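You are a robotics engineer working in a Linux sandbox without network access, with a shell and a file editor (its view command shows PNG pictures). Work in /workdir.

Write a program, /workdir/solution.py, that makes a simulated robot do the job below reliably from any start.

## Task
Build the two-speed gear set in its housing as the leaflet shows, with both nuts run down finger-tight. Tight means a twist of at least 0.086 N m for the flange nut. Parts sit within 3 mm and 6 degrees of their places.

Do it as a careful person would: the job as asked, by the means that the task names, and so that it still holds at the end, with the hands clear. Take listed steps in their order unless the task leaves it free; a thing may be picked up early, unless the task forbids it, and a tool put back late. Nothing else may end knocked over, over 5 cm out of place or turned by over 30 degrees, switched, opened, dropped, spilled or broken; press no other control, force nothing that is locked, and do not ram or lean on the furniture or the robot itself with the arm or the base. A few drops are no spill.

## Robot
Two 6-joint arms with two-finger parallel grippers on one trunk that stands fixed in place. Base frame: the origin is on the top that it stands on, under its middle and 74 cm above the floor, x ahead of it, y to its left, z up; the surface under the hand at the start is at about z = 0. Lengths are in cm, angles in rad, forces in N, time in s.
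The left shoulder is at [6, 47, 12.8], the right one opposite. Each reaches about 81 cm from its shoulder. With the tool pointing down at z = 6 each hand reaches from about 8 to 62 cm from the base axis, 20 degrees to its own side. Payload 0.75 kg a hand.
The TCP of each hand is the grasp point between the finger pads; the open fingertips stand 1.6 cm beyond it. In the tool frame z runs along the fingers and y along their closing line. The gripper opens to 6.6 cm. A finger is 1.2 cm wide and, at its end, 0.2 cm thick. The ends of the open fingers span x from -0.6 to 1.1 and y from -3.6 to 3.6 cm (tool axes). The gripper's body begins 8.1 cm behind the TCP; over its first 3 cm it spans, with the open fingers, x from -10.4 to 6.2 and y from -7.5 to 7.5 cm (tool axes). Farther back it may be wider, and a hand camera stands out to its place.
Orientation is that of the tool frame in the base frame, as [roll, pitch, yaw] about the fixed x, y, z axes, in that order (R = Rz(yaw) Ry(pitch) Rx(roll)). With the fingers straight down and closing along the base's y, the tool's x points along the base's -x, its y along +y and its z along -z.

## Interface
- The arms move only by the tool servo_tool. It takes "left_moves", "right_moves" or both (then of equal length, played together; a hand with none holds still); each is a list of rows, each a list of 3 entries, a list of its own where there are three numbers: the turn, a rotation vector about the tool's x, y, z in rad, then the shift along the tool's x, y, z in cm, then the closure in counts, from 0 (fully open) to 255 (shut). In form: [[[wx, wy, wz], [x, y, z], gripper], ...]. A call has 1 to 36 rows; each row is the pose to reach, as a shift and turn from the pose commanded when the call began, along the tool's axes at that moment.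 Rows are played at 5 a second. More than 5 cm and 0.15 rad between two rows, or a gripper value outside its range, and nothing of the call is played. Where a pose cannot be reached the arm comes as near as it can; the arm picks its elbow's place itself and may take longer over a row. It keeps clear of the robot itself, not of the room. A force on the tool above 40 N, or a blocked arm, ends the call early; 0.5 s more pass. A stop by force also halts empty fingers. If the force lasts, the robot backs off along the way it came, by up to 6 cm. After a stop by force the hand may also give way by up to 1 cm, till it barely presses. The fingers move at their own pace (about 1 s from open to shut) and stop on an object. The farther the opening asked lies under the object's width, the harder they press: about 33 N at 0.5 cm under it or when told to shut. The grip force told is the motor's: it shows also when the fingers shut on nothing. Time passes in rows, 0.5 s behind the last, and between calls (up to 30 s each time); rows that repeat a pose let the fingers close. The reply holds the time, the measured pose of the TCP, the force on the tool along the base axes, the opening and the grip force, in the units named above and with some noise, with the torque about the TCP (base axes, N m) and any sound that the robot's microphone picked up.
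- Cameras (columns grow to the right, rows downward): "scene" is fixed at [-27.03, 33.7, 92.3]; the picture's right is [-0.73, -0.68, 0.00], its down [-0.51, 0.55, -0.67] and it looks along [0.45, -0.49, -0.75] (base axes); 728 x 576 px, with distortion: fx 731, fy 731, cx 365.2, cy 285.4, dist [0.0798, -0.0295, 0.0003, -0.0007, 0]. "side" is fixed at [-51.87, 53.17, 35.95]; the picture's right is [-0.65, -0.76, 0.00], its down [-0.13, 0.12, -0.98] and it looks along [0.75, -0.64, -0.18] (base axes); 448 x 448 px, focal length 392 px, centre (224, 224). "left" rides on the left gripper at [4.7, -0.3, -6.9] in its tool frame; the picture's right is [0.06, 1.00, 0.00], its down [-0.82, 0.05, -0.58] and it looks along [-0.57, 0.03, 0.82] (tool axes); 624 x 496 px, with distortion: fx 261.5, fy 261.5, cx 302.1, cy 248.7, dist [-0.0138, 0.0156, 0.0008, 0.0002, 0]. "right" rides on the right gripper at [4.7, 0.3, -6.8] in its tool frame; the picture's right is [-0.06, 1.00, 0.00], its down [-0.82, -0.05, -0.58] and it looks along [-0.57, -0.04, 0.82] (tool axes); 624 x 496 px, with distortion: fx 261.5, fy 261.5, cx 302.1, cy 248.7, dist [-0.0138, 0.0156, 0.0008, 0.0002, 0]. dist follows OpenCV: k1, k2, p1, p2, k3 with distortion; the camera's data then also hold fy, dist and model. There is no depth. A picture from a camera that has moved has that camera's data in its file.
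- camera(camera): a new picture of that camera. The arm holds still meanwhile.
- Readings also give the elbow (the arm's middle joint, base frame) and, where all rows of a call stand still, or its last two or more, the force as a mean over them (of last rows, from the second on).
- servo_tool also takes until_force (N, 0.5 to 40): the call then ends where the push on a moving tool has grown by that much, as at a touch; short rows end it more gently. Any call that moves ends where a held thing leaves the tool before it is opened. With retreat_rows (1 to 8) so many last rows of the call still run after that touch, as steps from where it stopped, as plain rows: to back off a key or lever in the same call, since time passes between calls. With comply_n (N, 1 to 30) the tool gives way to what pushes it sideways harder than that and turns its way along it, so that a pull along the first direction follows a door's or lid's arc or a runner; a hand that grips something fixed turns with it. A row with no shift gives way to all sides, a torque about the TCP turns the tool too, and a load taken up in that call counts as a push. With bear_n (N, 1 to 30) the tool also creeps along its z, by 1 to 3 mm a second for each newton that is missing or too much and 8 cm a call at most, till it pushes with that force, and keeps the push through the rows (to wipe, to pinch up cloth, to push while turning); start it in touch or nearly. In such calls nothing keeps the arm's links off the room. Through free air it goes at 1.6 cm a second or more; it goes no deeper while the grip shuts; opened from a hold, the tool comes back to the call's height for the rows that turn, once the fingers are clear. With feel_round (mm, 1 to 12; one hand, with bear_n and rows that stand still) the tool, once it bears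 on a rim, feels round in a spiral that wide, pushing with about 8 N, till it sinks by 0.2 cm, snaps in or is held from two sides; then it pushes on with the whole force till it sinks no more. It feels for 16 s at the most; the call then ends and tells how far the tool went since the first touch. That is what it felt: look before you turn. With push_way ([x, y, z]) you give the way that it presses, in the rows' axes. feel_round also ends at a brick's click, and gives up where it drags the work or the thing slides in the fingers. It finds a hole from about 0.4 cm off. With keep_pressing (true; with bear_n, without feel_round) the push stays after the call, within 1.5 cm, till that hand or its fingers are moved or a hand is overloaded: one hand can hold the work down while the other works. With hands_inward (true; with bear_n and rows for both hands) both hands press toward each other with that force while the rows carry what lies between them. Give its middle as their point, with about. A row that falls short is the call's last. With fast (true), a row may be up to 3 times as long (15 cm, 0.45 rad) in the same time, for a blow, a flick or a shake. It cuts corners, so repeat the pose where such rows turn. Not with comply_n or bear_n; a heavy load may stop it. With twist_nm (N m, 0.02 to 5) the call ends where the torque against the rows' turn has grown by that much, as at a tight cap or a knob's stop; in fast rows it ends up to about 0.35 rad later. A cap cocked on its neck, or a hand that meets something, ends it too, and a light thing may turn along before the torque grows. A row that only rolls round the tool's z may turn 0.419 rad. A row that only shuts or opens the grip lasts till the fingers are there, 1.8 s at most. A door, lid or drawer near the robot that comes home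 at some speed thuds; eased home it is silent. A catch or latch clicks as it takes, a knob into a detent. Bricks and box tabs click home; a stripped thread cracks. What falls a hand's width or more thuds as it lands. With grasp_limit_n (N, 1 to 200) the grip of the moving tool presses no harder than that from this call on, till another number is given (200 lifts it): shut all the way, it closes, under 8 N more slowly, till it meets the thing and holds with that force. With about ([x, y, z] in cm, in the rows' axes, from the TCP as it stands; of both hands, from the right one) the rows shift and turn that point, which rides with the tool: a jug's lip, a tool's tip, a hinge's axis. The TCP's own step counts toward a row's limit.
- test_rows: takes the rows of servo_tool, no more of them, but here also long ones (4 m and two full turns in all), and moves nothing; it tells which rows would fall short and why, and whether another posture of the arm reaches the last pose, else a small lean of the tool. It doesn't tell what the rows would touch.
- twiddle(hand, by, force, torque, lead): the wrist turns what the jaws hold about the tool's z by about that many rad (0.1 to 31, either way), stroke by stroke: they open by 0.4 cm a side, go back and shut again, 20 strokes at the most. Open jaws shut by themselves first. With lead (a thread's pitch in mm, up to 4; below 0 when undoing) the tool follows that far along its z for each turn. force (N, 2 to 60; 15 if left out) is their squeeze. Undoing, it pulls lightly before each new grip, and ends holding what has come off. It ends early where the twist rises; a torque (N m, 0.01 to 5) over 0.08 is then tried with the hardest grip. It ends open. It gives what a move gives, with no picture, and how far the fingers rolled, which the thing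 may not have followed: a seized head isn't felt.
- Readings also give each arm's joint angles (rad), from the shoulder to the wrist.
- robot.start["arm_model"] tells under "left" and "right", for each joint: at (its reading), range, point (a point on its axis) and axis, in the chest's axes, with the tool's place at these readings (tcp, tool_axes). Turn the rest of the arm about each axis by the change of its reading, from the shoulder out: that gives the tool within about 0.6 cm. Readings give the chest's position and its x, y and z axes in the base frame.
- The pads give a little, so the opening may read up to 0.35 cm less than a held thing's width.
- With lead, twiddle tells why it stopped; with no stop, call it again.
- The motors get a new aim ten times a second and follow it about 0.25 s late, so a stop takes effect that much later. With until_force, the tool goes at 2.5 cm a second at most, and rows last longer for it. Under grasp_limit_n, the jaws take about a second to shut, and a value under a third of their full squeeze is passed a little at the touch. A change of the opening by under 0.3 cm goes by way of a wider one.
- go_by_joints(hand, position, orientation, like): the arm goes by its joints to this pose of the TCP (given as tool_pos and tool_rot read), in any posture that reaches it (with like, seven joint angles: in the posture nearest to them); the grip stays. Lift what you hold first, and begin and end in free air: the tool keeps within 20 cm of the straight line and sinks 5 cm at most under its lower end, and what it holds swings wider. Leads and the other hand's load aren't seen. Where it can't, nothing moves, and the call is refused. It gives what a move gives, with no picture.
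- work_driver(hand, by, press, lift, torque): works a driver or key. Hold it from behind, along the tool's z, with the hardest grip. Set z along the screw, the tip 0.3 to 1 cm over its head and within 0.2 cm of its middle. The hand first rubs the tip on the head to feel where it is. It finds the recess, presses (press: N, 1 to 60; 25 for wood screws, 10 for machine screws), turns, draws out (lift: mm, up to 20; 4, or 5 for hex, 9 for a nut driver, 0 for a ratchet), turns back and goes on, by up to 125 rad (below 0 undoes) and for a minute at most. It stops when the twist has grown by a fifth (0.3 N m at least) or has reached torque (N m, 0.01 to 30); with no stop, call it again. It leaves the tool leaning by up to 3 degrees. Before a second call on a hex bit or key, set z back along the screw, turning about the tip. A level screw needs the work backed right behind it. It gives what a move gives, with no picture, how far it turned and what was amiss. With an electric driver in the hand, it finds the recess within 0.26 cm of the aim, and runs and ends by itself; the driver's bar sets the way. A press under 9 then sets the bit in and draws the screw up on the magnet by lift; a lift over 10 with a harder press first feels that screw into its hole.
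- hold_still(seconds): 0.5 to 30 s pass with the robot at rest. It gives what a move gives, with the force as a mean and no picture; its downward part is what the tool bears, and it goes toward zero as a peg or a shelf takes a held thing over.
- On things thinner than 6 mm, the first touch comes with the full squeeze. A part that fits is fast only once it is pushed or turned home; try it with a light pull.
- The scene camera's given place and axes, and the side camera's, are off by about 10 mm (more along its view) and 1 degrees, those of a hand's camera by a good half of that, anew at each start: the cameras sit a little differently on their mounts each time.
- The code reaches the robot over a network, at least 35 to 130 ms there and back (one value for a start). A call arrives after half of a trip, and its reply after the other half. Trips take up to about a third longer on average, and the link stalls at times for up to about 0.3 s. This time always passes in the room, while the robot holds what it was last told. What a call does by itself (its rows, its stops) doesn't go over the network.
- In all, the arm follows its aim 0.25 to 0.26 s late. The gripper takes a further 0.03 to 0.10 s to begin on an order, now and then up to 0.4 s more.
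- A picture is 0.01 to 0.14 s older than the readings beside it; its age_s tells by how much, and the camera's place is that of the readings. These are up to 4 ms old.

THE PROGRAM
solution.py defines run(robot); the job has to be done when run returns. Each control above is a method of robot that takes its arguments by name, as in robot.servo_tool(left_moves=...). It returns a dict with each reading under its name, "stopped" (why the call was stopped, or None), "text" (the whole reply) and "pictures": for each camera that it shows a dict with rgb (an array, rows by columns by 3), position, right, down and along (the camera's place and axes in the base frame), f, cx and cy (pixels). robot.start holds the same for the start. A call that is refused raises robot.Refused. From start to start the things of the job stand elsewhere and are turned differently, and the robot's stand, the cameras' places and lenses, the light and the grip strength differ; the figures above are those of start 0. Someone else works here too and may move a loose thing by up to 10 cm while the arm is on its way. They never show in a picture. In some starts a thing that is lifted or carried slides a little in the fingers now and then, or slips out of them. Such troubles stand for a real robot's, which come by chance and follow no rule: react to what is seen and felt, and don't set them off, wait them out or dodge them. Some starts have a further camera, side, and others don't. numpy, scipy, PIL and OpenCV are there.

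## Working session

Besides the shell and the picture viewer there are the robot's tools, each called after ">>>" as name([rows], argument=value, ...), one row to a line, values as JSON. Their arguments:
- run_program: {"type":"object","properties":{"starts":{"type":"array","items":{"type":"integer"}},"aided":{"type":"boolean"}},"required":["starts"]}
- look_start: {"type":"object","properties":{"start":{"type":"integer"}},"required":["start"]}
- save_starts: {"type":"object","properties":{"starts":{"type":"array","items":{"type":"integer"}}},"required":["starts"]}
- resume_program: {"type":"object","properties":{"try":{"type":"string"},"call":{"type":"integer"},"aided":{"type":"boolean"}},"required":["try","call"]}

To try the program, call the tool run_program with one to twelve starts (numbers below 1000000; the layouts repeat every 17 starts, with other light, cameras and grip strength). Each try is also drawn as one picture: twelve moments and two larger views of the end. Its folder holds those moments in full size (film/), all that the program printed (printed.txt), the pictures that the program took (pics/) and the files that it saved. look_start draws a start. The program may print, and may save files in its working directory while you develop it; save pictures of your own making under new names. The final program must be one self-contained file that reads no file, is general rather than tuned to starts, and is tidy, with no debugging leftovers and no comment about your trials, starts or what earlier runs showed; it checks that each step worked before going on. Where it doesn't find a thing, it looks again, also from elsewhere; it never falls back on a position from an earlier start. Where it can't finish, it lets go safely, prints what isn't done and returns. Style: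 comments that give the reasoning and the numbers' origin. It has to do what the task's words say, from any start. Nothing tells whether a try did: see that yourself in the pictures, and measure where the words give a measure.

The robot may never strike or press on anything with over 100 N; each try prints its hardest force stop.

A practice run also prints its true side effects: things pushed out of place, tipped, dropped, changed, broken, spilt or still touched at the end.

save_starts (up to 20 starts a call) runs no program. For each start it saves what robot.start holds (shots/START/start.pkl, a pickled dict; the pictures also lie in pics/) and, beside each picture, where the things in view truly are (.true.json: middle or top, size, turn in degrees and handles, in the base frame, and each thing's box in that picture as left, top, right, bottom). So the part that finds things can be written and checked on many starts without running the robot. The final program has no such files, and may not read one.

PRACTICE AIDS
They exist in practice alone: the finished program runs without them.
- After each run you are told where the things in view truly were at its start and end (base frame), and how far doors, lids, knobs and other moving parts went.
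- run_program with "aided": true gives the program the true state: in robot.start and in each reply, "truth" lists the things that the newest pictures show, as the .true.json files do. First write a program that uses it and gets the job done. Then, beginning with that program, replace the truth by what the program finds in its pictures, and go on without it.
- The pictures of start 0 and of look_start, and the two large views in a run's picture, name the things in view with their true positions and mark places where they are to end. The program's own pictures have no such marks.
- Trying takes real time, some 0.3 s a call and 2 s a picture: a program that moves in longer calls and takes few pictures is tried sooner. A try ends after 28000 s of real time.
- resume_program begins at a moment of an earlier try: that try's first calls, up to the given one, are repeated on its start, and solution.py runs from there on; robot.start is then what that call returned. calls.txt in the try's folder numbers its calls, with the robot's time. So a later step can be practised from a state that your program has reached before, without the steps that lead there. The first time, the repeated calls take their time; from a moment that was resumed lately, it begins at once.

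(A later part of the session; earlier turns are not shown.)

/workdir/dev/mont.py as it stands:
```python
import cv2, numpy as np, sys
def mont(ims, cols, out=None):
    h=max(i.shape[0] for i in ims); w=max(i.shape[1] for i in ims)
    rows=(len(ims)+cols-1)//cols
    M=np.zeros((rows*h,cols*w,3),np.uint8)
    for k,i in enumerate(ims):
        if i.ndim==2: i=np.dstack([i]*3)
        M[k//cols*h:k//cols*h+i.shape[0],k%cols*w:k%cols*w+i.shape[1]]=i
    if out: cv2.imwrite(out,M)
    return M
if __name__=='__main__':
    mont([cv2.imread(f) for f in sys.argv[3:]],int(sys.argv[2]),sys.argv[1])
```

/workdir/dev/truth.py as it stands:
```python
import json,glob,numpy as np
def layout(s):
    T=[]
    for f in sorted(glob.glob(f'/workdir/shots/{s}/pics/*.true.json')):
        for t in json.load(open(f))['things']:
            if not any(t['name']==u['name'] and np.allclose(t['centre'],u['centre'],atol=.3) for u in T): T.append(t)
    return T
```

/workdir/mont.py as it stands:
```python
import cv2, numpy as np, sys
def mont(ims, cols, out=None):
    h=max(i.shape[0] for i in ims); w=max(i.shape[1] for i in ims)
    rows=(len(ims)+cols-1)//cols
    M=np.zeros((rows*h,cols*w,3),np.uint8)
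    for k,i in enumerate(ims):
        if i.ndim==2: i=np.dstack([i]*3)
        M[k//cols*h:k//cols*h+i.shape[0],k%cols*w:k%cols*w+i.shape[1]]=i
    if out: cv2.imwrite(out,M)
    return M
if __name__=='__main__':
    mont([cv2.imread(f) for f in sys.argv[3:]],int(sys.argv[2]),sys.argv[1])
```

```bash
cd /workdir && cat src/d_view.py; cat src/a_geom.py
```

```text
# ---------------------------------------------------------------------------
# Pictures: a shape is found by laying its edges over the edges of the picture
# ---------------------------------------------------------------------------

# share: the part of the edges in view that were found; count: how many were in view;
# weight: the inverse covariance that the picture alone gives the pose.
# A part in plain view has a share of 0.7 to 1; clutter gives any outline 0.3 to 0.5.
# The limits on share and credit throughout this file lie between the two.
Fit = namedtuple("Fit", "pose share count weight")
# Mixes of the logarithms of red, green and blue that shade does not change, and the range that a
# colour has in them, less the table's value (read off the parts' pixels).
HUES = {"bronze": ((1, 0, -1), 0.2, 9), "red": ((1, -2, 1), 0.27, 9),
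        "bright": ((1, -2, 1), 0.055, 0.155), "dark": ((1, -2, 1), 0.13, 0.3)}


def credit(fit):
    """A fit's share, discounted where few edges were in view."""
    return fit.share * fit.count / (fit.count + 15)


def sample(image, pixels, how=cv2.INTER_LINEAR):
    return cv2.remap(image, pixels.astype(np.float32), None, how)


class View:
    """A picture, the pose of its camera, and the known things that may hide others.

    free: the pixels that may be used; marked: from 0 to 1, where the sought part's hue shows;
    grain: the slope that noise alone gives, the yardstick for edges in any camera and light.
    """

    def __init__(self, picture, things=()):
        self.focal = np.array([picture["f"], picture.get("fy", picture["f"])])
        self.centre = np.array([picture["cx"], picture["cy"]])
        self.lens = np.array(picture.get("dist", np.zeros(5)), float)
        self.pose = shift(*picture["position"])
        axes = np.array([picture["right"], picture["down"], picture["along"]]).T
        self.pose[:3, :3] = Rotation.from_matrix(axes).as_matrix()
        self.things = list(things)
        self.take(cv2.GaussianBlur(np.asarray(picture["rgb"], np.float32), (0, 0), 0.7))
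        self.free = np.zeros(self.image.shape[:2], np.uint8)
        self.free[4:-4, 4:-4] = 1
        self.marked = None

    def take(self, image):
        """Look for edges in this image from now on."""
        self.image = image
        self.slope_x = cv2.Scharr(image, -1, 1, 0, scale=1 / 32)
        self.slope_y = cv2.Scharr(image, -1, 0, 1, scale=1 / 32)
        self.grain = np.median(norm(self.slope_x[::3, ::3], axis=2))

    def single_out(self, shape, table_tint):
        """Mark what has a part's hue. Round steel shows its outline in nothing else."""
        mix, low, high = HUES[shape.colour]
        hue = np.log(self.image + 3) @ mix - table_tint[1:] @ mix[::2]
        within = np.minimum(hue - low, high - hue)
        # The ends of the range are softened by a pixel's noise.
        self.marked = cv2.medianBlur(np.float32(np.clip(within / 0.06 + 0.5, 0, 1)), 3)
        self.marked[self.free == 0] = np.nan
        if shape.colour == "bright" and not shape.fold:
            outline = cv2.GaussianBlur(np.nan_to_num(self.marked), (0, 0), 0.7)
            self.take(np.dstack([0.25 * self.image, 120 * outline]))

    def pixels(self, points):
        """OpenCV's lens model, bounded so that what lies far outside the picture stays outside."""
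        seen = carry(inv(self.pose), points)
        depth = np.maximum(seen[..., 2], 0.3)
        x, y = np.clip(seen[..., 0] / depth, -20, 20), np.clip(seen[..., 1] / depth, -20, 20)
        k1, k2, p1, p2, k3 = self.lens
        r = np.minimum(x * x + y * y, 3)
        bend = 1 + r * (k1 + r * (k2 + r * k3))
        bent = np.stack([x * bend + 2 * p1 * x * y + p2 * (r + 2 * x * x),
                         y * bend + 2 * p2 * x * y + p1 * (r + 2 * y * y)], -1)
        return bent * self.focal + self.centre

    def cover(self, corners, margin=4):
        """Leave out what lies behind the convex body with these corners."""
        hull = cv2.convexHull(np.rint(self.pixels(corners)).astype(np.int32))
        cv2.fillConvexPoly(self.free, hull, 0)
        cv2.polylines(self.free, [hull], True, 0, 2 * margin)

    def wipe_known(self, sought):
        """Leave out the known things' edges, so that the sought shape cannot lean on them."""
        strokes = []
        for thing in self.things:
            pose = self.fit(thing.shape, thing.pose, doubt(0.2, 0.1, 0.01, 0.03)).pose
            if sought is NUT and thing.shape is BEARING:  # its inner ring would pass for one
                ring = self.pixels(carry(pose, BEARING.patch))
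                cv2.fillConvexPoly(self.marked, np.int32(ring), 0)
            points, ways = self.edges(thing.shape, pose)
            ends = points[:, None] + ways[:, None] * [[-0.2], [0.2]]
            strokes += list(np.rint(self.pixels(carry(pose, ends))).astype(np.int32))
        cv2.polylines(self.free, strokes, False, 0, 5)

    def shows(self, points, but=None):
        """Which points are in sight; the thing of shape and pose `but` hides none."""
        if not len(points):
            return np.zeros(0, bool)
        shown = sample(self.free, self.pixels(points)[None], cv2.INTER_NEAREST)[0] > 0
        for thing in self.things:
            if not (but and thing.shape is but[0] and apart(thing.pose, but[1]) < 2):
                local = inv(thing.pose)
                shown[shown] = ~thing.shape.hides(carry(local, points[shown]),
                                                  (local @ self.pose)[:3, 3])
        return shown

    def tints(self, points, but=None):
        """Colours of those points in sight, as logarithms: green, red and blue over green."""
        points = points[self.shows(points, but)]
        if not len(points):
            return np.full((1, 3), np.nan)
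        red, green, blue = np.log(sample(self.image, self.pixels(points)[None])[0, :, :3] + 3).T
        return np.c_[green, red - green, blue - green]

    def edges(self, shape, pose):
        """Those of a shape's edges that should show in this picture."""
        points, ways = shape.edges((inv(pose) @ self.pose)[:3, 3])
        shown = self.shows(carry(pose, points), (shape, pose))
        return points[shown], ways[shown]

    def project(self, pose, points, ways):
        """Pixels of edge points, the normals there, and how far moves of pose shift them."""
        pixels = self.pixels(carry(pose, points))
        tangents = unit(self.pixels(carry(pose, points + 0.02 * ways)) - pixels)
        normals = np.c_[tangents[:, 1], -tangents[:, 0]]
        relative = inv(self.pose) @ pose
        seen = carry(relative, points)
        pull = normals * self.focal / seen[:, 2:]
        pull = np.c_[pull, -(pull * seen[:, :2]).sum(1) / seen[:, 2]] @ relative[:3, :3]
        return pixels, normals, np.c_[pull, np.cross(points, pull)]

    def slopes(self, pixels, normals):
        """Colour change across and along each edge, for a row of pixels to each normal."""
        gx = sample(self.slope_x, pixels, cv2.INTER_CUBIC)
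        gy = sample(self.slope_y, pixels, cv2.INTER_CUBIC)
        nx, ny = normals[:, 0, None, None], normals[:, 1, None, None]
        return norm(gx * nx + gy * ny, axis=2), norm(gy * nx - gx * ny, axis=2)

    def match(self, pixels, normals, reach):
        """How far off the likeliest edge lies along each normal, and how much it counts."""
        offsets = np.arange(-reach - 1, reach + 1.01, 0.5)
        across, lengthwise = self.slopes(pixels[:, None] + normals[:, None] * offsets[:, None],
                                         normals)
        inner = across[:, 1:-1]
        # An edge is a peak of the slope that runs the right way and stands out of the grain.
        peak = ((inner >= across[:, :-2]) & (inner > across[:, 2:])
                & (inner > 1.5 * lengthwise[:, 1:-1]) & (inner > 3 * self.grain + 0.5))
        merit = peak * np.sqrt(inner) * np.exp(-(offsets[1:-1] / reach) ** 2)
        row, best = np.arange(len(pixels)), merit.argmax(1) + 1
        before, top, after = (across[row, best + k] for k in (-1, 0, 1))
        summit = 0.25 * (after - before) / np.maximum(2 * top - before - after, 1e-6)
        found = peak.any(1)
        return found * (offsets[best] + summit), found * top / (top + 8 * self.grain + 3)

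    def fit(self, shape, pose, spread, reaches=(5, 3, 2, 1.5), expected=None):
        """Robust least squares from pose on, each round seeking edges within so many pixels.

        expected and spread are what is known of the pose before.
        """
        expected = pose if expected is None else expected
        prior = inv(spread)
        for reach in reaches:
            points, ways = self.edges(shape, pose)
            if len(points) < 8:
                return Fit(expected, 0.0, 0, np.zeros((6, 6)))
            pixels, normals, moves = self.project(pose, points, ways)
            moves[:, 5] *= shape.fold > 0
            gaps, trust = self.match(pixels, normals, reach)
            change = np.zeros(6)
            for _ in range(4):
                # An edge is good to half a pixel; those that disagree fade out.
                weights = trust / 0.5 ** 2 / (1 + ((gaps - moves @ change) * 4 / reach) ** 2)
                weight = moves.T @ (moves * weights[:, None])
                pull = moves.T @ (weights * gaps) + prior @ between(pose, expected)
                change = np.linalg.solve(weight + prior, pull)
            pose = pose @ step(change)
        share = np.mean((trust > 0) & (abs(gaps - moves @ change) < 1))
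        return Fit(pose, share, len(points), weight)

    def slide(self, shape, pose, reach):
        """Move the shape by up to reach pixels to where it lies best: (merit, pose)."""
        points, ways = self.edges(shape, pose)
        if len(points) < 8:
            return 0.0, pose
        every = len(points) // 120 + 1
        pixels, normals, _ = self.project(pose, points[::every], ways[::every])
        row = np.arange(-reach, reach + 1, 2.0)
        offsets = np.stack(np.meshgrid(row, row), -1).reshape(-1, 2)
        across, lengthwise = self.slopes(pixels[:, None] + offsets, normals)
        merit = (np.maximum(across - lengthwise, 0) / (across + 8)).mean(0)
        ray = carry(inv(self.pose) @ pose, points.mean(0))
        moved = ray / ray[2] + np.r_[offsets[merit.argmax()] / self.focal, 0]
        swing = turn(np.cross(unit(ray), unit(moved)))
        return merit.max(), self.pose @ swing @ inv(self.pose) @ pose

    def hunt(self, shape, pose, spread, tries, reach):
        """A fit from afar: it starts from the best of many poses drawn from the spread."""
        draws = np.random.default_rng(0).multivariate_normal(np.zeros(6), spread, tries)
        draws[0] = 0
        starts = sorted((self.slide(shape, pose @ step(draw), reach) for draw in draws),
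                        key=lambda start: -start[0])
        fits = [self.fit(shape, start, spread, (8, 6, 4, 3, 2, 1.5)[2 * (reach < 16):], pose)
                for _, start in starts[:4]]
        return max([self.fit(shape, pose, spread)] + fits, key=credit)


class Plan:
    """A picture redrawn as seen from above, true for things at one height."""

    def __init__(self, view, middle, reach, height, cell):
        self.view, self.cell, self.height = view, cell, height
        row = np.arange(-reach, reach, cell)
        self.corner = np.asarray(middle[:2]) + row[0]
        x, y = np.meshgrid(middle[0] + row, middle[1] + row)
        pixels = view.pixels(np.dstack([x, y, np.full_like(x, height)]))
        blur = 0.4 * cell * view.focal[0] / norm(view.pose[:3, 3] - [*middle[:2], height])
        image = sample(cv2.GaussianBlur(view.image, (0, 0), blur), pixels)
        image -= cv2.GaussianBlur(image, (0, 0), 2.5)  # soft shadows are no edges
        gx, gy = (cv2.Scharr(image, -1, *order, scale=1 / 32) for order in ((1, 0), (0, 1)))
        # Doubling the angle of the slope makes dark-on-light and light-on-dark alike.
        field = np.dstack([(gx * gx - gy * gy).sum(2), 2 * (gx * gy).sum(2)])
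        free = sample(view.free, pixels, cv2.INTER_NEAREST)
        field *= (free / ((gx * gx + gy * gy).sum(2) + (2 * view.grain + 2) ** 2))[..., None]
        self.field = field

    def find(self, shape, count):
        """The best few places of an upright shape: (merit, pose)."""
        on_face = abs(shape.points[:, 2] - shape.face) < 0.15
        points, ways = (a[on_face, :2] @ [1, 1j] for a in (shape.points, shape.ways))
        half = int(abs(points).max() / self.cell) + 2
        # From one yaw to the next, the outermost edge moves by a cell and a half.
        period = 2 * PI / shape.fold if shape.fold else 1e-3
        yaws = np.linspace(0, period, int(period * half / 1.5) + 1, endpoint=False)
        best, turned = np.zeros((2,) + self.field.shape[:2], np.float32)
        padded = np.pad(self.field, ((half, half), (half, half), (0, 0)))
        for yaw in yaws:
            at, doubled = points * np.exp(1j * yaw) / self.cell, -(ways * np.exp(1j * yaw)) ** 2
            stamp = np.zeros((2 * half + 1, 2 * half + 1, 2), np.float32)
            cells = tuple(np.rint([at.imag + half, at.real + half]).astype(int))
            np.add.at(stamp, cells, np.c_[doubled.real, doubled.imag] / len(points))
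            merit = cv2.matchTemplate(padded, stamp, cv2.TM_CCORR)
            turned[merit > best] = yaw
            best = np.maximum(best, merit)
        found = []
        for _ in range(count):
            _, merit, _, (i, j) = cv2.minMaxLoc(best)
            place = shift(*self.corner + self.cell * np.array([i, j]), self.height - shape.face)
            found.append((merit, place @ about(Z, turned[j, i])))
            cv2.circle(best, (i, j), half // 2, 0, -1)
        return found


"""Builds the two-speed gear set in its housing, in the order of the leaflet.

The parts fit each other within half a millimetre, while the arms' readings are off by millimetres
and degrees and their force readings are mostly friction. So the hand cameras guide the work:

- Each part is a wire model (Shape) whose edges are fitted to a picture (View).
- The housing is bolted down and serves as the reference. Looks at it in several postures give each
  arm's errors (Arm.trim), and each later picture near it tells where the hand truly is.
- A step (Job.do) finds the part, checks it between the open fingers, measures how it sits in the
  grip, lowers it in short moves, and looks whether it is on its seat before the next step begins.
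- Whatever goes wrong raises Trouble. Then the hands are emptied, a lost part is searched for, and
  the step is begun again.
"""
import itertools
from collections import namedtuple

import cv2
import numpy as np
from scipy.optimize import least_squares
from scipy.spatial.transform import Rotation

# ---------------------------------------------------------------------------
# Poses: 4 x 4 matrices (or stacks of them), in cm and rad
# ---------------------------------------------------------------------------

norm, inv, PI = np.linalg.norm, np.linalg.inv, np.pi
X, Y, Z = range(3)
UP = np.array([0.0, 0.0, 1.0])


class Trouble(Exception):
    """A step did not work out; the message says what was seen."""


def shift(x=0.0, y=0.0, z=0.0):
    m = np.eye(4)
    m[:3, 3] = x, y, z
    return m


def about(axis, angle):
    """A turn about X, Y or Z; several angles give a stack."""
    i, j = (axis + 1) % 3, (axis + 2) % 3
    m = np.zeros(np.shape(angle) + (4, 4)) + np.eye(4)
    m[..., i, i] = m[..., j, j] = np.cos(angle)
    m[..., j, i], m[..., i, j] = np.sin(angle), -np.sin(angle)
    return m


def turn(vector):
    """A rotation vector as a pose."""
    m = np.eye(4)
    m[:3, :3] = cv2.Rodrigues(np.array(vector, float))[0]
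    return m


def step(six):
    """The move [shift, rotation vector] as a pose."""
    return shift(*six[:3]) @ turn(six[3:])


def between(a, b):
    """The move, in a's axes, that takes pose a to pose b."""
    m = inv(a) @ b
    turns = Rotation.from_matrix(m[..., :3, :3].reshape(-1, 3, 3)).as_rotvec()
    return np.concatenate([m[..., :3, 3], turns.reshape(m.shape[:-2] + (3,))], -1)


def restate(pose):
    """The matrix that rewrites a small move of the outer frame in the axes of pose."""
    back = pose[:3, :3].T
    return np.block([[back, back @ np.cross(np.eye(3), pose[:3, 3]).T], [np.zeros((3, 3)), back]])


def carry(pose, points):
    """Points that are given in the axes of pose, in the outer frame."""
    turned = np.asarray(points, float) @ np.swapaxes(pose[..., :3, :3], -1, -2)
    return turned + (pose[:3, 3] if pose.ndim == 2 else pose[..., None, :3, 3])


def yaw_of(pose):
    return np.arctan2(pose[1, 0] - pose[0, 1], pose[0, 0] + pose[1, 1])


def tilt_of(pose):
    return np.arccos(np.clip(pose[2, 2], -1, 1))


def on_table(pose):
    """That pose set upright on the table."""
    return shift(*pose[:2, 3]) @ about(Z, yaw_of(pose))


def level(pose, height):
    """That pose moved straight up or down to a height."""
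    return shift(z=height - pose[2, 3]) @ pose


def apart(a, b):
    """Distance between two poses as seen from above."""
    return norm(a[:2, 3] - b[:2, 3])


def wrap(angle, period=2 * PI):
    return (angle + period / 2) % period - period / 2


def unit(v):
    return v / np.maximum(norm(v, axis=-1, keepdims=True), 1e-9)


def doubt(side, height, tilt, yaw, pivot=0.0):
    """Covariance of a pose from standard deviations; it tilts about the height pivot."""
    to_foot = restate(shift(z=-pivot))
    return to_foot @ np.diag(np.square([side, side, height, tilt, tilt, yaw])) @ to_foot.T
```

```bash
cd /workdir && cat dev/lib.py dev/hook.py; ls runs | sed 's/_start.*//' | uniq -c | tail -15; W=200 ./lg 054_start510014 | sed -n '/STATE 9/,$p' | head -70
```

```text
import glob,os,sys,pickle,json,time
for _f in sorted(glob.glob('/workdir/src/*.py')): exec(compile(open(_f).read(),_f,'exec'))
from mont import mont
np.set_printoptions(precision=3,suppress=True,linewidth=190)
NAMES={id(v):k for k,v in list(globals().items()) if isinstance(v,Shape)}
_vi=View.__init__
def _init(s,p,things=()):
    _vi(s,p,things); s.rgb=p['rgb']
View.__init__=_init
def start(s): return pickle.load(open(f'/workdir/shots/{s}/start.pkl','rb'))
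def draw(v,items,k=2,crop=None,text=None,gamma=1,mask=True,at=None):
    im=cv2.LUT(np.ascontiguousarray(v.rgb[...,::-1]),(255*(np.arange(256)/255)**gamma).astype('u1'))
    if mask: im[cv2.morphologyEx(v.free,cv2.MORPH_GRADIENT,np.ones((2,2),'u1'))>0]=(255,120,0)
    im=cv2.resize(im,None,fx=k,fy=k,interpolation=cv2.INTER_CUBIC)
    for (shape,M),col in zip(items,itertools.cycle([(0,255,0),(0,0,255),(255,0,255),(0,255,255)])):
        P,W=v.edges(shape,M)
        for p in v.pixels(carry(M,P)): cv2.circle(im,tuple(np.rint(((p+.5)*k-.5)*16).astype(int)),14,col,-1,cv2.LINE_AA,4)
    if crop:
        s,M=items[0]; c=v.pixels(carry(M,s.points.mean(0)))*k if at is None else np.array(at)*k
        im=cv2.getRectSubPix(im,(crop,crop) if np.isscalar(crop) else crop,tuple(np.clip(np.rint(c),0,[im.shape[1]-2,im.shape[0]-2])+.5))
    if text: cv2.putText(im,text,(3,14),0,.45,(0,0,0),3); cv2.putText(im,text,(3,14),0,.45,(255,255,255),1)
    return im
exec(open('/workdir/dev/hook.py').read()); np.set_printoptions(precision=3,suppress=True,linewidth=190)
class Run:
    def __init__(s,name):
        s.dir=(glob.glob(f'/workdir/runs/{name}') or glob.glob(f'/workdir/runs/{name}*'))[0]; s.name=os.path.basename(s.dir); s.E=[]; f=open(s.dir+'/rec.pkl','rb')
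        while True:
            try: s.E.append(pickle.load(f))
            except Exception: break
        s.pics={p['id']:p for e in s.of('call') for p in e['reply']['pictures'].values()}
    def of(s,kind): return [e for e in s.E if e['kind']==kind]
    def view(s,e):
        v=View(dict(s.pics[e['view']],rgb=cv2.imread(f"{s.dir}/im/{e['view']}.png")[...,::-1]),[Thing(globals()[n],p) for n,p in e.get('things',()) if n]); v.pose=e['cam']
        for c,m in e['covers']: v.cover(carry(v.pose,c),m)
        return v
    def state(s,name='end'):
        with open(f'{s.dir}/state_{name}.pkl','rb') as f: return _U(f).load()
def runs(pat): return [Run(os.path.basename(d)) for d in sorted(glob.glob(f'/workdir/runs/{pat}*')) if os.path.exists(d+'/rec.pkl')]
from truth import layout
TN={'ball bearing':'BEARING','input shaft':'INPUT_SHAFT','output shaft':'OUTPUT_SHAFT','small drive gear':'SMALL_DRIVE','large driven gear':'LARGE_DRIVEN','large drive gear':'LARGE_DRIVE','small driven gear':'SMALL_DRIVEN','grooved shift collar':'COLLAR','spacer sleeve':'SLEEVE','shift fork':'FORK','bearing plate':'PLATE','flange nut':'NUT','shift rail':'RAIL'}
def truepose(t):
    n=TN[t['name']]; M=shift(*t['centre'][:2],t['foot_top_z'][0])@about(Z,np.radians(t['yaw']))
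    return n,M@{'FORK':shift(2.3),'PLATE':shift(0,1.15)}.get(n,np.eye(4))
def truelayout(R):
    T=[truepose(t) for t in layout(int(R.name.split('start')[1])%17)]
    return T+[('RACK',shift(*M[:2,3])) for n,M in T if n=='OUTPUT_SHAFT']
def calviews(R,b):
    for e in R.of('look'):
        a=[a for a in b.arms if a.side==e['side']][0]; tool=a.true_tool(e['joints'],a.trim)
        v=R.view(dict(e,cam=tool@a.mount,covers=[])); v.things=[b.housing]
        for side,backs in itertools.product((-1,1),((0,1.5),(1.5,3),(3,7))): v.cover(carry(tool,finger_corners(e['width'],side,backs)))
        yield v
# ---- development hooks (not part of the final file) ----
import pickle as _pk, time as _time, traceback as _tb, sys as _sys, io as _io, os as _os, glob as _glob
np.set_printoptions(precision=2,suppress=True,linewidth=190)
_SH={k:v for k,v in list(globals().items()) if isinstance(v,Shape)}
_CL={k:v for k,v in list(globals().items()) if isinstance(v,type) and v.__module__==Shape.__module__}
_NM={id(v):k for k,v in {**_SH,**_CL}.items()}
class _P(_pk.Pickler):
    def persistent_id(s,o): return 'robot' if isinstance(o,_Log) else 'view' if isinstance(o,View) else _NM.get(id(o))
class _U(_pk.Unpickler):
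    def persistent_load(s,k): return _L if k=='robot' else None if k=='view' else globals()[k]
_L=None
def _stack(): 
    f=_sys._getframe(2); o=[]
    while f and f.f_code.co_name not in('run',):
        if not f.f_code.co_name.startswith(('_','<')): o.append(f.f_code.co_name)
        f=f.f_back
    return o[::-1]
def _rec(kind,**k):
    if _L: _pk.dump(dict(k,kind=kind,call=_L.n,t=_L.t,stack=_stack()),_L.f); _L.f.flush()
def dbg(*a):
    if _L: print('[%d %.0fs]'%(_L.n,_L.t),*[round(float(x),3) if isinstance(x,(float,np.floating)) else x for x in a],file=_L.txt,flush=True)
class _Log:
    def __init__(s,robot):
        s.r=robot; s.start=robot.start; s.Refused=robot.Refused; s.f=open('rec.pkl','wb'); s.txt=open('dbg.txt','w'); s.n=0; s.t=0; s.truth=None; _os.makedirs('im',exist_ok=True)
    def __getattr__(s,n):
        def _f(**k):
            r=getattr(s.r,n)(**k); s.n+=1; s.t=r.get('time_s',s.t); q=dict(r); q['pictures']={}
            if r.get('truth'): s.truth=r['truth']
            for c,p in r.get('pictures',{}).items():
                p['id']='%d_%s'%(s.n,c); cv2.imwrite('im/%s.png'%p['id'],p['rgb'][...,::-1]); q['pictures'][c]=dict(p,rgb=None)
            _rec('call',name=n,args=k,reply=q)
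            if n!='camera':
                x=[l for l in r['text'].split('\n') if l.strip() and not l.startswith(('left_','right_','chest','time_s')) and 'joints allow' not in l and 'stops so far' not in l]
                if r['stopped'] or x: dbg('   >>',n,x or r['stopped'])
            return r
        return _f
def _wrap(cls,name,after):
    f=getattr(cls,name)
    def _g(s,*a,**k):
        r=f(s,*a,**k); after(s,r,*a,**k); return r
    setattr(cls,name,_g)
def _v(s,r,p,things=()): s.id=p.get('id'); s.covers=[]
_wrap(View,'__init__',_v)
_wrap(View,'cover',lambda s,r,c,margin=4: s.covers.append((carry(inv(s.pose),c),margin)))
def _fit(s,r,shape,pose,spread,reaches=(5,3,2,1.5),expected=None,**k):
    _rec('fit',view=s.id,cam=s.pose,shape=_NM.get(id(shape)),pose=pose,spread=spread,reaches=reaches,expected=expected,fit=tuple(r),things=[(_NM.get(id(t.shape)),t.pose) for t in s.things],covers=list(s.covers))
_wrap(View,'fit',_fit)
def _look(s,v,*a,**k): _rec('look',view=v.id,cam=v.pose,side=s.side,joints=s.joints,tool=s.tool,covers=list(v.covers),width=s.width)
_wrap(Arm,'look',_look)
def _play(s,r,aims,**k): _rec('play',side=s.side,aim=aims[-1],n=len(aims),joints=s.joints,tool=s.tool,ok=r)
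_wrap(Arm,'play',_play)
def save(o,name='end'):
    with open('state_%s.pkl'%name,'wb') as f: _P(f).dump(o)
    dbg('STATE',name)
def load(run,name):
    with open(_glob.glob('/workdir/runs/%s*/state_%s.pkl'%(run,name))[0],'rb') as f: return _U(f).load()
_run=run
def run(robot):
    global _L
    _L=_Log(robot); t=_time.time()
    try: (globals().get('dev_run') or _run)(_L)
    except Exception as e: m=' > '.join('%s:%d'%(f.name,f.lineno) for f in _tb.extract_tb(e.__traceback__))+' '+repr(e); print(m); dbg('EXC',m)
    print('calls',_L.n,'sim',_L.t,'real',round(_time.time()-t),'cpu',round(_time.process_time()))
def truth_near(goal,r=1.5,name=''):
    return ['%s %s z%s tilt%s yaw%s'%(t['name'],t['centre'][:2],t['foot_top_z'],t['tilt'],t['yaw']) for t in (_L.truth or []) if norm(np.array(t['centre'][:2])-goal[:2,3])<r and name in t['name']]
def resume(robot,run,k):
    job=load(run,k)
    for arm in job.arms: arm.view=View(robot.camera(camera=arm.side)['pictures'][arm.side])
    return job
def truth_off(pose,shape):
    c=carry(pose,{'shift fork':[-2.3,0,1.2],'bearing plate':[0,-1.15,.5]}.get(shape.name,[0,0,{'shaft':8.2,' rail':6.8}.get(shape.name[-5:],round(shape.height+.01,1))/2]))
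    T=[t for t in (_L.truth or []) if shape.name in t['name']]
    if not T: return ''
    t=min(T,key=lambda t:norm(c-t['centre']))
    return 'ERR %s tilt%s yaw%.0f'%(np.round((c-t['centre'])*10,1),t['tilt'],wrap(np.degrees(yaw_of(pose))-t['yaw'],360/shape.fold) if shape.fold else 0)
      1 040
      2 041
      1 042
      1 043
      1 044
      1 045
     12 046
      1 047
     10 048
      3 049
     12 050
      1 051
     12 052
     12 053
      1 054
[238 381s] STATE 9
[238 381s] STEP shift rail right 2.013 pitch 0.45 place 45.167
[238 381s] fly right [40.3 7.9 12.2] room 3.042 z 15.7 2
[240 387s] examine [(0.89, 65, ([ 0.03, -0.01, 0. , 0.02, 0.03, 0. ]))]
[242 389s] examine [(0.8, 66, ([-0.01, 0.03, 0. , 0.01, 0.03, -0. ]))]
[242 389s] grasp off [0.1 -0.0 1.6 -8.2 -12.8 4.6]
[243 390s] grasp off [-0.8 0.4 0.9 -2.1 0.4 3.5]
[244 391s] gripped 0.61 [-0.8 0.8 -0.4 -3.3 4.5 -1.2]
[245 392s] bring 2.727 [-0.9 0.1 -0.5 -1.1 4.4 -3.3] 0.61
[245 392s] fly right [26.7 -15.8 16.9] room 1.883 z 19.405 2
[247 396s] sight 0.915 307 [0.1 0.4 0.0 -0.1 0.9 0.3]
[247 396s] held 0.774 53 [-0.7 0.4 0.6 3.4 10.0 0.0] 0.61 ERR [-6.8 -1.3 2.9] tilt3 yaw0
[248 398s] bring 8.25 [-0.6 0.5 -0.3 3.5 0.1 -3.1] 0.61
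[249 398s] sight 0.924 289 [0.1 -0.1 -0.1 0.2 0.9 0.0]
[249 398s] held 0.868 53 [-0.9 -0.0 1.0 -16.3 17.7 -0.1] 0.61 ERR [-6.5 -0.9 3.5] tilt2 yaw0
[250 400s] bring 8.25 [0.9 -0.3 -0.1 -3.8 0.9 -3.4] 0.61
[251 400s] sight 0.927 289 [0.1 0.1 -0.1 -0.2 0.8 0.1]
[252 402s] bring 7.4 [0.7 -0.6 -1.5 -3.6 0.8 -7.7] 0.61
[253 404s] bring 6.396 [0.6 2.2 2.5 4.1 -1.6 -4.1] 0.61
[254 405s] bring 5.796 [0.3 4.4 8.0 20.0 -0.5 -0.5] 0.61
[255 410s] wiggle 6.091 [-0.4 -1.4 -0.9 -1.2 1.7 -0.2] 0.58
[256 410s] sight 0.904 291 [0.0 -0.1 -0.1 -0.8 0.5 -0.4]
[257 412s] bring 5.157 [0.8 2.8 6.3 16.3 -0.5 -3.6] 0.61
[258 415s] >> servo_tool ['stopped in row 10 (right hand): the held thing left the tool; the commanded pose is now the measured one']
[258 415s] wiggle 5.284 [2.8 0.6 2.7 -1.0 1.6 11.2] 0.0
[258 415s] TROUBLE the shift rail is not in the fingers ['shift rail [27.7, -15.1] z[5.5, 12.3] tilt4 yaw70.0']
[260 416s] sight 0.89 283 [0.2 -0.2 -0.1 -1.0 1.5 0.3]
[260 416s] seated 0.392 176 [0.0 0.2 -0.7 -20.4 -13.7 -94.8] ERR [2.6 -8.5 -1.5] tilt4 yaw14
[260 416s] fly right [26.8 -15.9 13.6] room 3.205 z 15.521 2
[262 418s] sight 0.877 357 [-0.1 0.0 -0.1 1.4 -0.4 0.1]
[262 418s] seated 0.31 171 [-0.4 0.3 0.6 14.9 -45.3 30.4] ERR [1.0 -5.7 -1.0] tilt4 yaw21
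[262 418s] fly right [26.6 -16.1 13.6] room 1.412 z 14.297 2
[264 423s] sight 0.897 292 [-0.6 -0.1 0.3 0.1 -0.6 0.5]
[264 423s] seated 0.3 170 [-2.0 2.3 -6.0 -2.0 -23.9 9.6] ERR [3.9 -6.6 -7.1] tilt4 yaw20
[264 423s] fly right [26.8 -16.1 13.6] room 1.401 z 13.692 2
[267 429s] sight 0.926 376 [-0.2 -0.4 0.2 2.1 -1.3 0.3]
[267 429s] seated 0.297 212 [0.9 -2.1 -3.8 25.4 -53.2 -33.9] ERR [-0.6 -5.9 -5.6] tilt4 yaw17
[267 429s] fly right [26.7 -16.0 13.6] room 1.404 z 13.692 2
[269 434s] sight 0.885 340 [-0.0 -0.1 0.0 -0.1 -0.9 -0.3]
[269 434s] seated 0.306 186 [0.3 0.7 2.0 -2.9 13.2 0.1] ERR [1.0 -7.6 1.9] tilt4 yaw19
[269 434s] TROUBLE the shift fork is not to be seen on its seat ['shift rail [26.7, -14.1] z[2.4, 9.2] tilt4 yaw43.0']
[269 434s] STATE 8
[269 434s] fly right [24.9 -18.8 15.2] room 1.951 z 13.589 2
[271 436s] strays [(0.19, ([ 25.96, -13.86, 3.93]), 1.56), (0.11, ([ 24.74, -12.46, 4.25]), 1.57)] ['shift fork [28.7, -13.1] z[5.4, 8.1] tilt4 yaw-154.0']
[271 436s] fly right [28.6 -15.6 15.7] room 3.095 z 15.286 2
[273 470s] strays [(0.59, ([ 26.36, -13.99, 5.95]), 0.0), (0.56, ([ 25.42, -13.84, 4.03]), 0.0)] ['shift fork [28.7, -13.1] z[5.4, 8.1] tilt4 yaw-154.0']
[273 470s] fly right [27.4 -13.6 16.6] room 3.342 z 15.72 2
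[276 505s] checked 0.631 0.412 [26.3 -14.0 5.3] [-0.1 0.1 1.0] ERR [-3.7 1.5 -2.6] tilt4 yaw0
[276 505s] STEP shift fork right 0.979 pitch 0.0 place 0.335
[276 505s] fly right [27.3 -14.3 15.0] room 3.042 z 16.64 2
[278 524s] examine [(0.76, 192, ([ 0.04, 0.03, 0.03, 0. , -0. , 0.01]))]
[280 527s] examine [(0.75, 120, ([-0.03, -0.07, 0.09, 0. , -0.01, -0.03]))]
[280 527s] grasp off [-0.5 -0.1 -1.0 6.3 4.8 22.6]
[281 529s] gripped 1.91 [-1.9 -0.6 1.0 -1.4 -0.3 -21.7]
[282 531s] bring 5.355 [-0.5 -0.6 -0.2 0.2 -1.9 -2.1] 1.91
[283 533s] bring 7.555 [0.2 -1.0 -0.8 1.0 -7.2 6.5] 1.91
[283 533s] fly right [25.7 -17.0 9.7] room 1.446 z 12.599 2
[285 535s] sight 0.944 214 [-0.1 -0.3 0.1 2.1 0.4 0.8]
[285 535s] held 0.965 57 [0.8 -0.5 1.7 8.6 2.4 17.9] 1.91 ERR [-4.1 1.0 0.6] tilt0 yaw1
[286 538s] bring 5.85 [0.0 -0.4 -0.6 -2.5 -2.9 -0.5] 1.91
[287 538s] sight 0.89 191 [-0.0 -0.5 -0.2 1.8 0.3 0.8]
[287 538s] held 0.964 56 [0.1 -0.1 0.3 2.3 -0.3 5.5] 1.91 ERR [-5.2 0.9 0.4] tilt1 yaw1
[288 541s] bring 5.45 [0.5 -0.9 1.7 -0.2 5.2 4.9] 1.91
[289 541s] sight 0.94 183 [-0.2 -0.4 -0.1 2.1 0.8 1.5]
[289 541s] held 0.965 57 [-0.2 0.2 -0.1 10.2 12.8 2.3] 1.91 ERR [-4.6 1.3 0.5] tilt1 yaw1
[292 544s] sight 0.928 249 [-0.1 -0.4 -0.0 2.0 0.3 0.1]
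[292 544s] seated 0.785 130 [-0.6 -0.9 0.5 2.1 -9.5 -14.1] ERR [-4.2 0.2 0.8] tilt1 yaw-0
[292 544s] TRUTH ['shift fork [29.2, -13.7] z[5.5, 8.0] tilt1 yaw-135.0']
[293 544s] sight 0.907 248 [-0.1 -0.4 0.0 2.0 0.1 0.1]
[293 544s] seated 0.812 133 [-0.6 -0.7 0.3 7.0 -10.1 -8.7] ERR [-4.2 0.2 0.6] tilt1 yaw-0
```

```bash
cd /workdir && C=3 python dev/show.py 054_start510014 1.5 "(120,0,500,496)" 240 242 247 249 251 256
```

```text
(no output)
```

View /workdir/v/a.png

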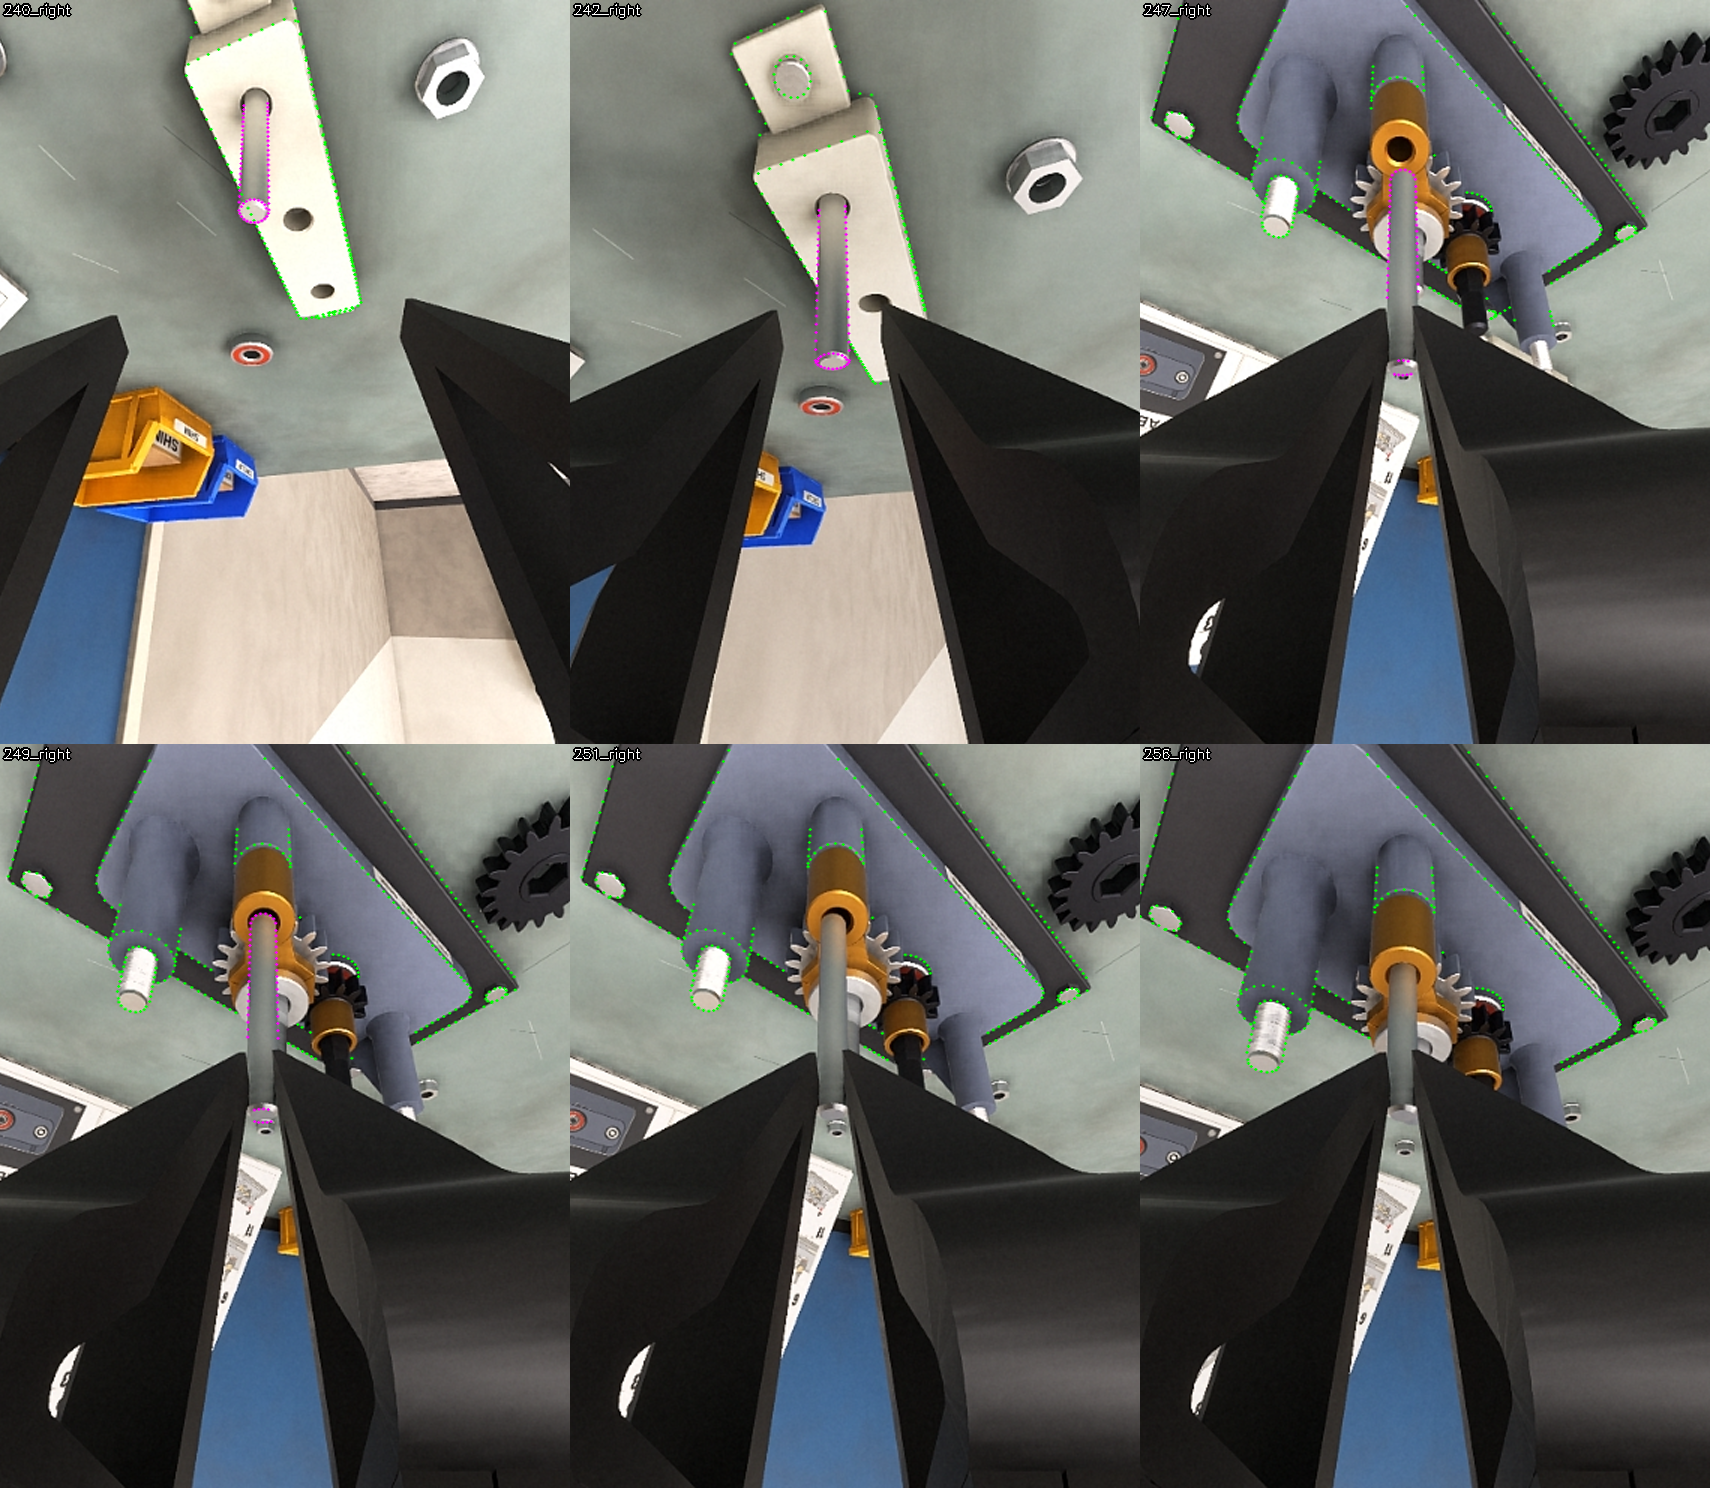

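```bash
cd /workdir && grep -n "RACK" src/*.py | head -30; sed -n '/^RACK/,/^$/p' src/c_parts.py; cat src/b_shape.py | sed -n 1,142p
```

```text
src/c_parts.py:245:RACK = kind(rack_shape(), "shaft rack", "bright", box(-1.4, 1.4, -6.3, 6.3, 1.3))
src/f_bench.py:5:ON_TABLE = (PLATE, RACK, FORK, LARGE_DRIVE, LARGE_DRIVEN, SMALL_DRIVE, SMALL_DRIVEN, BEARING,
src/f_bench.py:134:        return next(thing for thing in self.loose if thing.shape is RACK)
src/f_bench.py:383:                and RACK.slabs[0].distance(middle_of(shape, inv(self.rack.pose) @ pose)) < 1.2)
src/f_bench.py:402:        fits, grounds = [], (0, 1, RACK.height, DECK) + tops.get(shape, ())
src/f_bench.py:501:        if self.missing([RACK]):
src/g_job.py:170:        rack.pose = view.hunt(RACK, rack.pose, doubt(0.5, 0.2, 0.01, 0.03), 3, 16).pose
src/g_job.py:184:            fit = view.hunt(RACK, rack.pose, doubt(0.2, 0.2, 0.01, 0.01), 8, 10)
src/g_job.py:254:            self.draw_out(arm, task, RACK.height + 0.4)
src/g_job.py:496:            self.insert(arm, pose, Step(shape, None, RACK.height, pose[2, 3]))
RACK = kind(rack_shape(), "shaft rack", "bright", box(-1.4, 1.4, -6.3, 6.3, 1.3))
BEARING = kind(bearing_shape(), "ball bearing", "red", circle(1.14), 3.2, 0.48)
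INPUT_SHAFT = kind(shaft_shape(hexagon(1.28), 6), "input shaft", "dark", circle(0.2), 1.16, 6.5,
                   rests=[(Y, 1.63), (Y, 0)])
OUTPUT_SHAFT = kind(shaft_shape(circle(0.685), 0), "output shaft", "bright", circle(0.2), 1.16, 6.5,
                    rests=[(Y, 1.63), (Y, 0)])
SMALL_DRIVE = kind(gear_shape(*SMALL, hexagon(1.47)), "small drive gear", "dark",
                   circle(1.05), 3.76, 0.3, 12)
SMALL_DRIVEN = kind(gear_shape(*SMALL, circle(0.72)), "small driven gear", "bright",
                    circle(1.05), 3.76, 0.3, 12)
LARGE_DRIVE = kind(gear_shape(*LARGE, hexagon(1.47)), "large drive gear", "dark",
                   circle(1.6), 5.4, 0.4, 18)
LARGE_DRIVEN = kind(gear_shape(*LARGE, circle(0.72)), "large driven gear", "bright",
                    circle(1.6), 5.4, 0.4, 18)
GEARS = SMALL_DRIVE, SMALL_DRIVEN, LARGE_DRIVE, LARGE_DRIVEN
SLEEVE = kind(sleeve_shape(), "spacer sleeve", "bronze", circle(0.97), 2.2, 0.9)
COLLAR = kind(collar_shape(), "shift collar", "bright", circle(1.15), 3.2, 1.2)
FORK = kind(fork_shape(), "shift fork", "bronze", box(-3.2, -1.5, -0.4, 0.4, 0.3), 1.98, 1.0,
            rests=[(Y, 0), (X, PI / 2), (X, -PI / 2), (Y, PI + 0.37)])
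RAIL = kind(rail_shape(), "shift rail", "bright", circle(0.15), 0.78, 5.6,
            rests=[(Y, PI / 2), (Y, 0)])
PLATE = kind(plate_shape(), "bearing plate", "dark", box(-6, 6, -1.95, 1.95, 1.9), 4.6, 0.3, 2,
             rests=[(Y, 0), (Y, PI)])
NUT = kind(nut_shape(), "flange nut", "bright", circle(0.7), 1.72, 0.38, 12, PI / 6,
           rests=[(Y, 0), (Y, 1.78), (Y, PI)])
RODS = INPUT_SHAFT, OUTPUT_SHAFT, RAIL
# The robot's trunk is a post that leans back out of a round foot; the arms have their own feet.
TRUNK, TRUNK_FOOT, ARM_FOOT = post_shape(2.7, 90), post_shape(4.7, 5.3), post_shape(9.5, 17)

# ---------------------------------------------------------------------------
# Shapes: every part is a stack of flat outlines drawn out along its z
# ---------------------------------------------------------------------------

def circle(radius, x=0.0, y=0.0, corners=48):
    a = (np.arange(corners) + 0.5) * 2 * PI / corners
    return np.c_[x + radius * np.cos(a), y + radius * np.sin(a)]


def hexagon(flats, x=0.0, y=0.0):
    """A flat faces along x."""
    return circle(flats / np.sqrt(3), x, y, 6)


def box(x0, x1, y0, y1, radius=0.01):
    """A rectangle with rounded corners."""
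    a = np.linspace(0, PI / 2, 7)
    middles = [(x1 - radius, y1 - radius), (x0 + radius, y1 - radius),
               (x0 + radius, y0 + radius), (x1 - radius, y0 + radius)]
    return np.vstack([m + radius * np.c_[np.cos(a + k * PI / 2), np.sin(a + k * PI / 2)]
                      for k, m in enumerate(middles)])


def along(outline, count):
    """Evenly spread points of a closed outline, and its directions there."""
    sides = np.roll(outline, -1, 0) - outline
    ends = np.r_[0, np.cumsum(norm(sides, axis=1))]
    at = (np.arange(count) + 0.5) * ends[-1] / count
    i = np.searchsorted(ends, at) - 1
    return outline[i] + unit(sides[i]) * (at - ends[i])[:, None], unit(sides[i])


class Slab:
    """An outline with holes, between two heights."""
    CELL = 0.025  # finer than a pixel of a hand camera at the fingertips

    def __init__(self, outline, z0, z1, holes=()):
        self.corners = np.vstack([np.insert(outline, 2, z, 1) for z in (z0, z1)])
        self.low, self.high = np.r_[outline.min(0), z0], np.r_[outline.max(0), z1]
        size = (self.high - self.low)[:2]
        self.filled = np.zeros((size[::-1] / self.CELL).astype(int) + 2, np.uint8)
        for line, value in [(outline, 1)] + [(hole, 0) for hole in holes]:
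            cells = np.rint((line - self.low[:2]) / self.CELL).astype(np.int32)
            cv2.fillPoly(self.filled, [cells], value)
        # Some thirty points spread through its material.
        rows, columns = np.nonzero(cv2.erode(self.filled, np.ones((7, 7), np.uint8), borderValue=0))
        heights = np.random.default_rng(0).uniform(z0, z1, len(rows))
        inside = np.c_[self.low[:2] + self.CELL * np.c_[columns, rows], heights]
        self.inside = inside[::len(rows) // 30]
        # As an obstacle it is a box, its corners rounded to give the area of its hull.
        hull = cv2.contourArea(cv2.convexHull(outline.astype(np.float32)))
        self.corner = min(np.sqrt(max(size.prod() - hull, 0) / (4 - PI)), size.min() / 2)

    def blocks(self, points, eye):
        """Which points it hides from eye."""
        ray = eye - points
        ray[ray == 0] = 1e-9
        a, b = (self.low - points) / ray, (self.high - points) / ray
        # The first millimetre of a ray is left out, or edges would hide themselves.
        enter = np.maximum(np.minimum(a, b).max(1), 0.1 / norm(ray, axis=1))
        leave = np.minimum(np.maximum(a, b).min(1), 1)
        hit = enter < leave
        if hit.any():
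            t = np.linspace(enter[hit], leave[hit], 12)[..., None]
            cells = np.rint((points[hit] + t * ray[hit] - self.low) / self.CELL).astype(int)
            hit[hit] = self.filled[cells[..., 1], cells[..., 0]].any(0)
        return hit

    def distance(self, points):
        """Everything under the slab counts as solid too."""
        out = np.maximum(self.low - points, points - self.high)[..., :2] + self.corner
        side = norm(np.maximum(out, 0), axis=-1) + np.minimum(out.max(-1), 0) - self.corner
        return np.maximum(side, points[..., 2] - self.high[2])


# Which half of a level edge shows well. Those of the underside show from below only.
NEAR, FAR, ROUND, UNDER = 1, -1, 0, 2


class Shape:
    """Slabs, and those edges of them that show in a picture. The origin is at the foot.

    face: the height at which most edges lie; fold: how often it repeats in a turn (0: round).
    """

    def __init__(self, face=0.0, fold=1):
        self.face, self.fold = face, fold
        self.slabs, self.walls = [], []
        self.points, self.ways, self.sides = np.zeros((0, 3)), np.zeros((0, 3)), np.zeros(0)
        self.corners = self.inside = np.zeros((0, 3))
        self.radius = self.height = 0.0

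    def slab(self, outline, z0, z1, *holes):
        self.slabs.append(Slab(outline, z0, z1, holes))
        self.corners = np.vstack([self.corners, self.slabs[-1].corners])
        self.inside = np.vstack([self.inside, self.slabs[-1].inside])
        self.radius = max(self.radius, norm(outline, axis=1).max())
        self.height = max(self.height, z1)

    def edge(self, points, ways, side=ROUND):
        self.points = np.vstack([self.points, points])
        self.ways = np.vstack([self.ways, np.broadcast_to(ways, points.shape)])
        self.sides = np.r_[self.sides, np.full(len(points), side)]

    def line(self, a, b, count):
        self.edge(np.linspace(a, b, count + 4)[2:-2], unit(np.subtract(b, a)))

    def rim(self, outline, z, count, side=ROUND, keep=None):
        """A level edge with the material on its left; side tells which half shows well."""
        points, ways = along(outline, count)
        kept = keep(*points.T) if keep else slice(None)
        self.edge(np.insert(points[kept], 2, z, 1), np.insert(ways[kept], 2, 0, 1), side)

    def wall(self, outline, z0, z1, count):
        """A convex upright wall: its two outermost lines depend on the viewer."""
        self.walls.append((outline, np.linspace(z0, z1, count + 2)[1:-1]))

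    def edges(self, eye):
        """Points and directions of the edges that show from eye."""
        outs = np.cross(self.ways, UP)
        facing = np.where(self.sides == UNDER, eye[2] < self.points[:, 2],
                          ((eye - self.points) * outs).sum(1) * self.sides >= 0)
        points, ways, outs = [self.points[facing]], [self.ways[facing]], [outs[facing]]
        for outline, heights in self.walls:
            rays = (outline - eye[:2]) @ [1, 1j]
            bearing = np.angle(rays * rays.mean().conjugate())
            for i in (bearing.argmin(), bearing.argmax()) if np.ptp(bearing) < 2 else ():
                repeat = np.ones((len(heights), 1))
                points.append(np.c_[repeat * outline[i], heights])
                ways.append(repeat * UP)
                outs.append(repeat * np.r_[unit(outline[i] - outline.mean(0)), 0])
        points, ways = np.vstack(points), np.vstack(ways)
        shown = ~self.hides(points + 0.05 * np.vstack(outs), eye)
        return points[shown], ways[shown]

    def hides(self, points, eye):
        hidden = np.zeros(len(points), bool)
        for slab in self.slabs:
            hidden |= slab.blocks(points, eye)
        return hidden
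```

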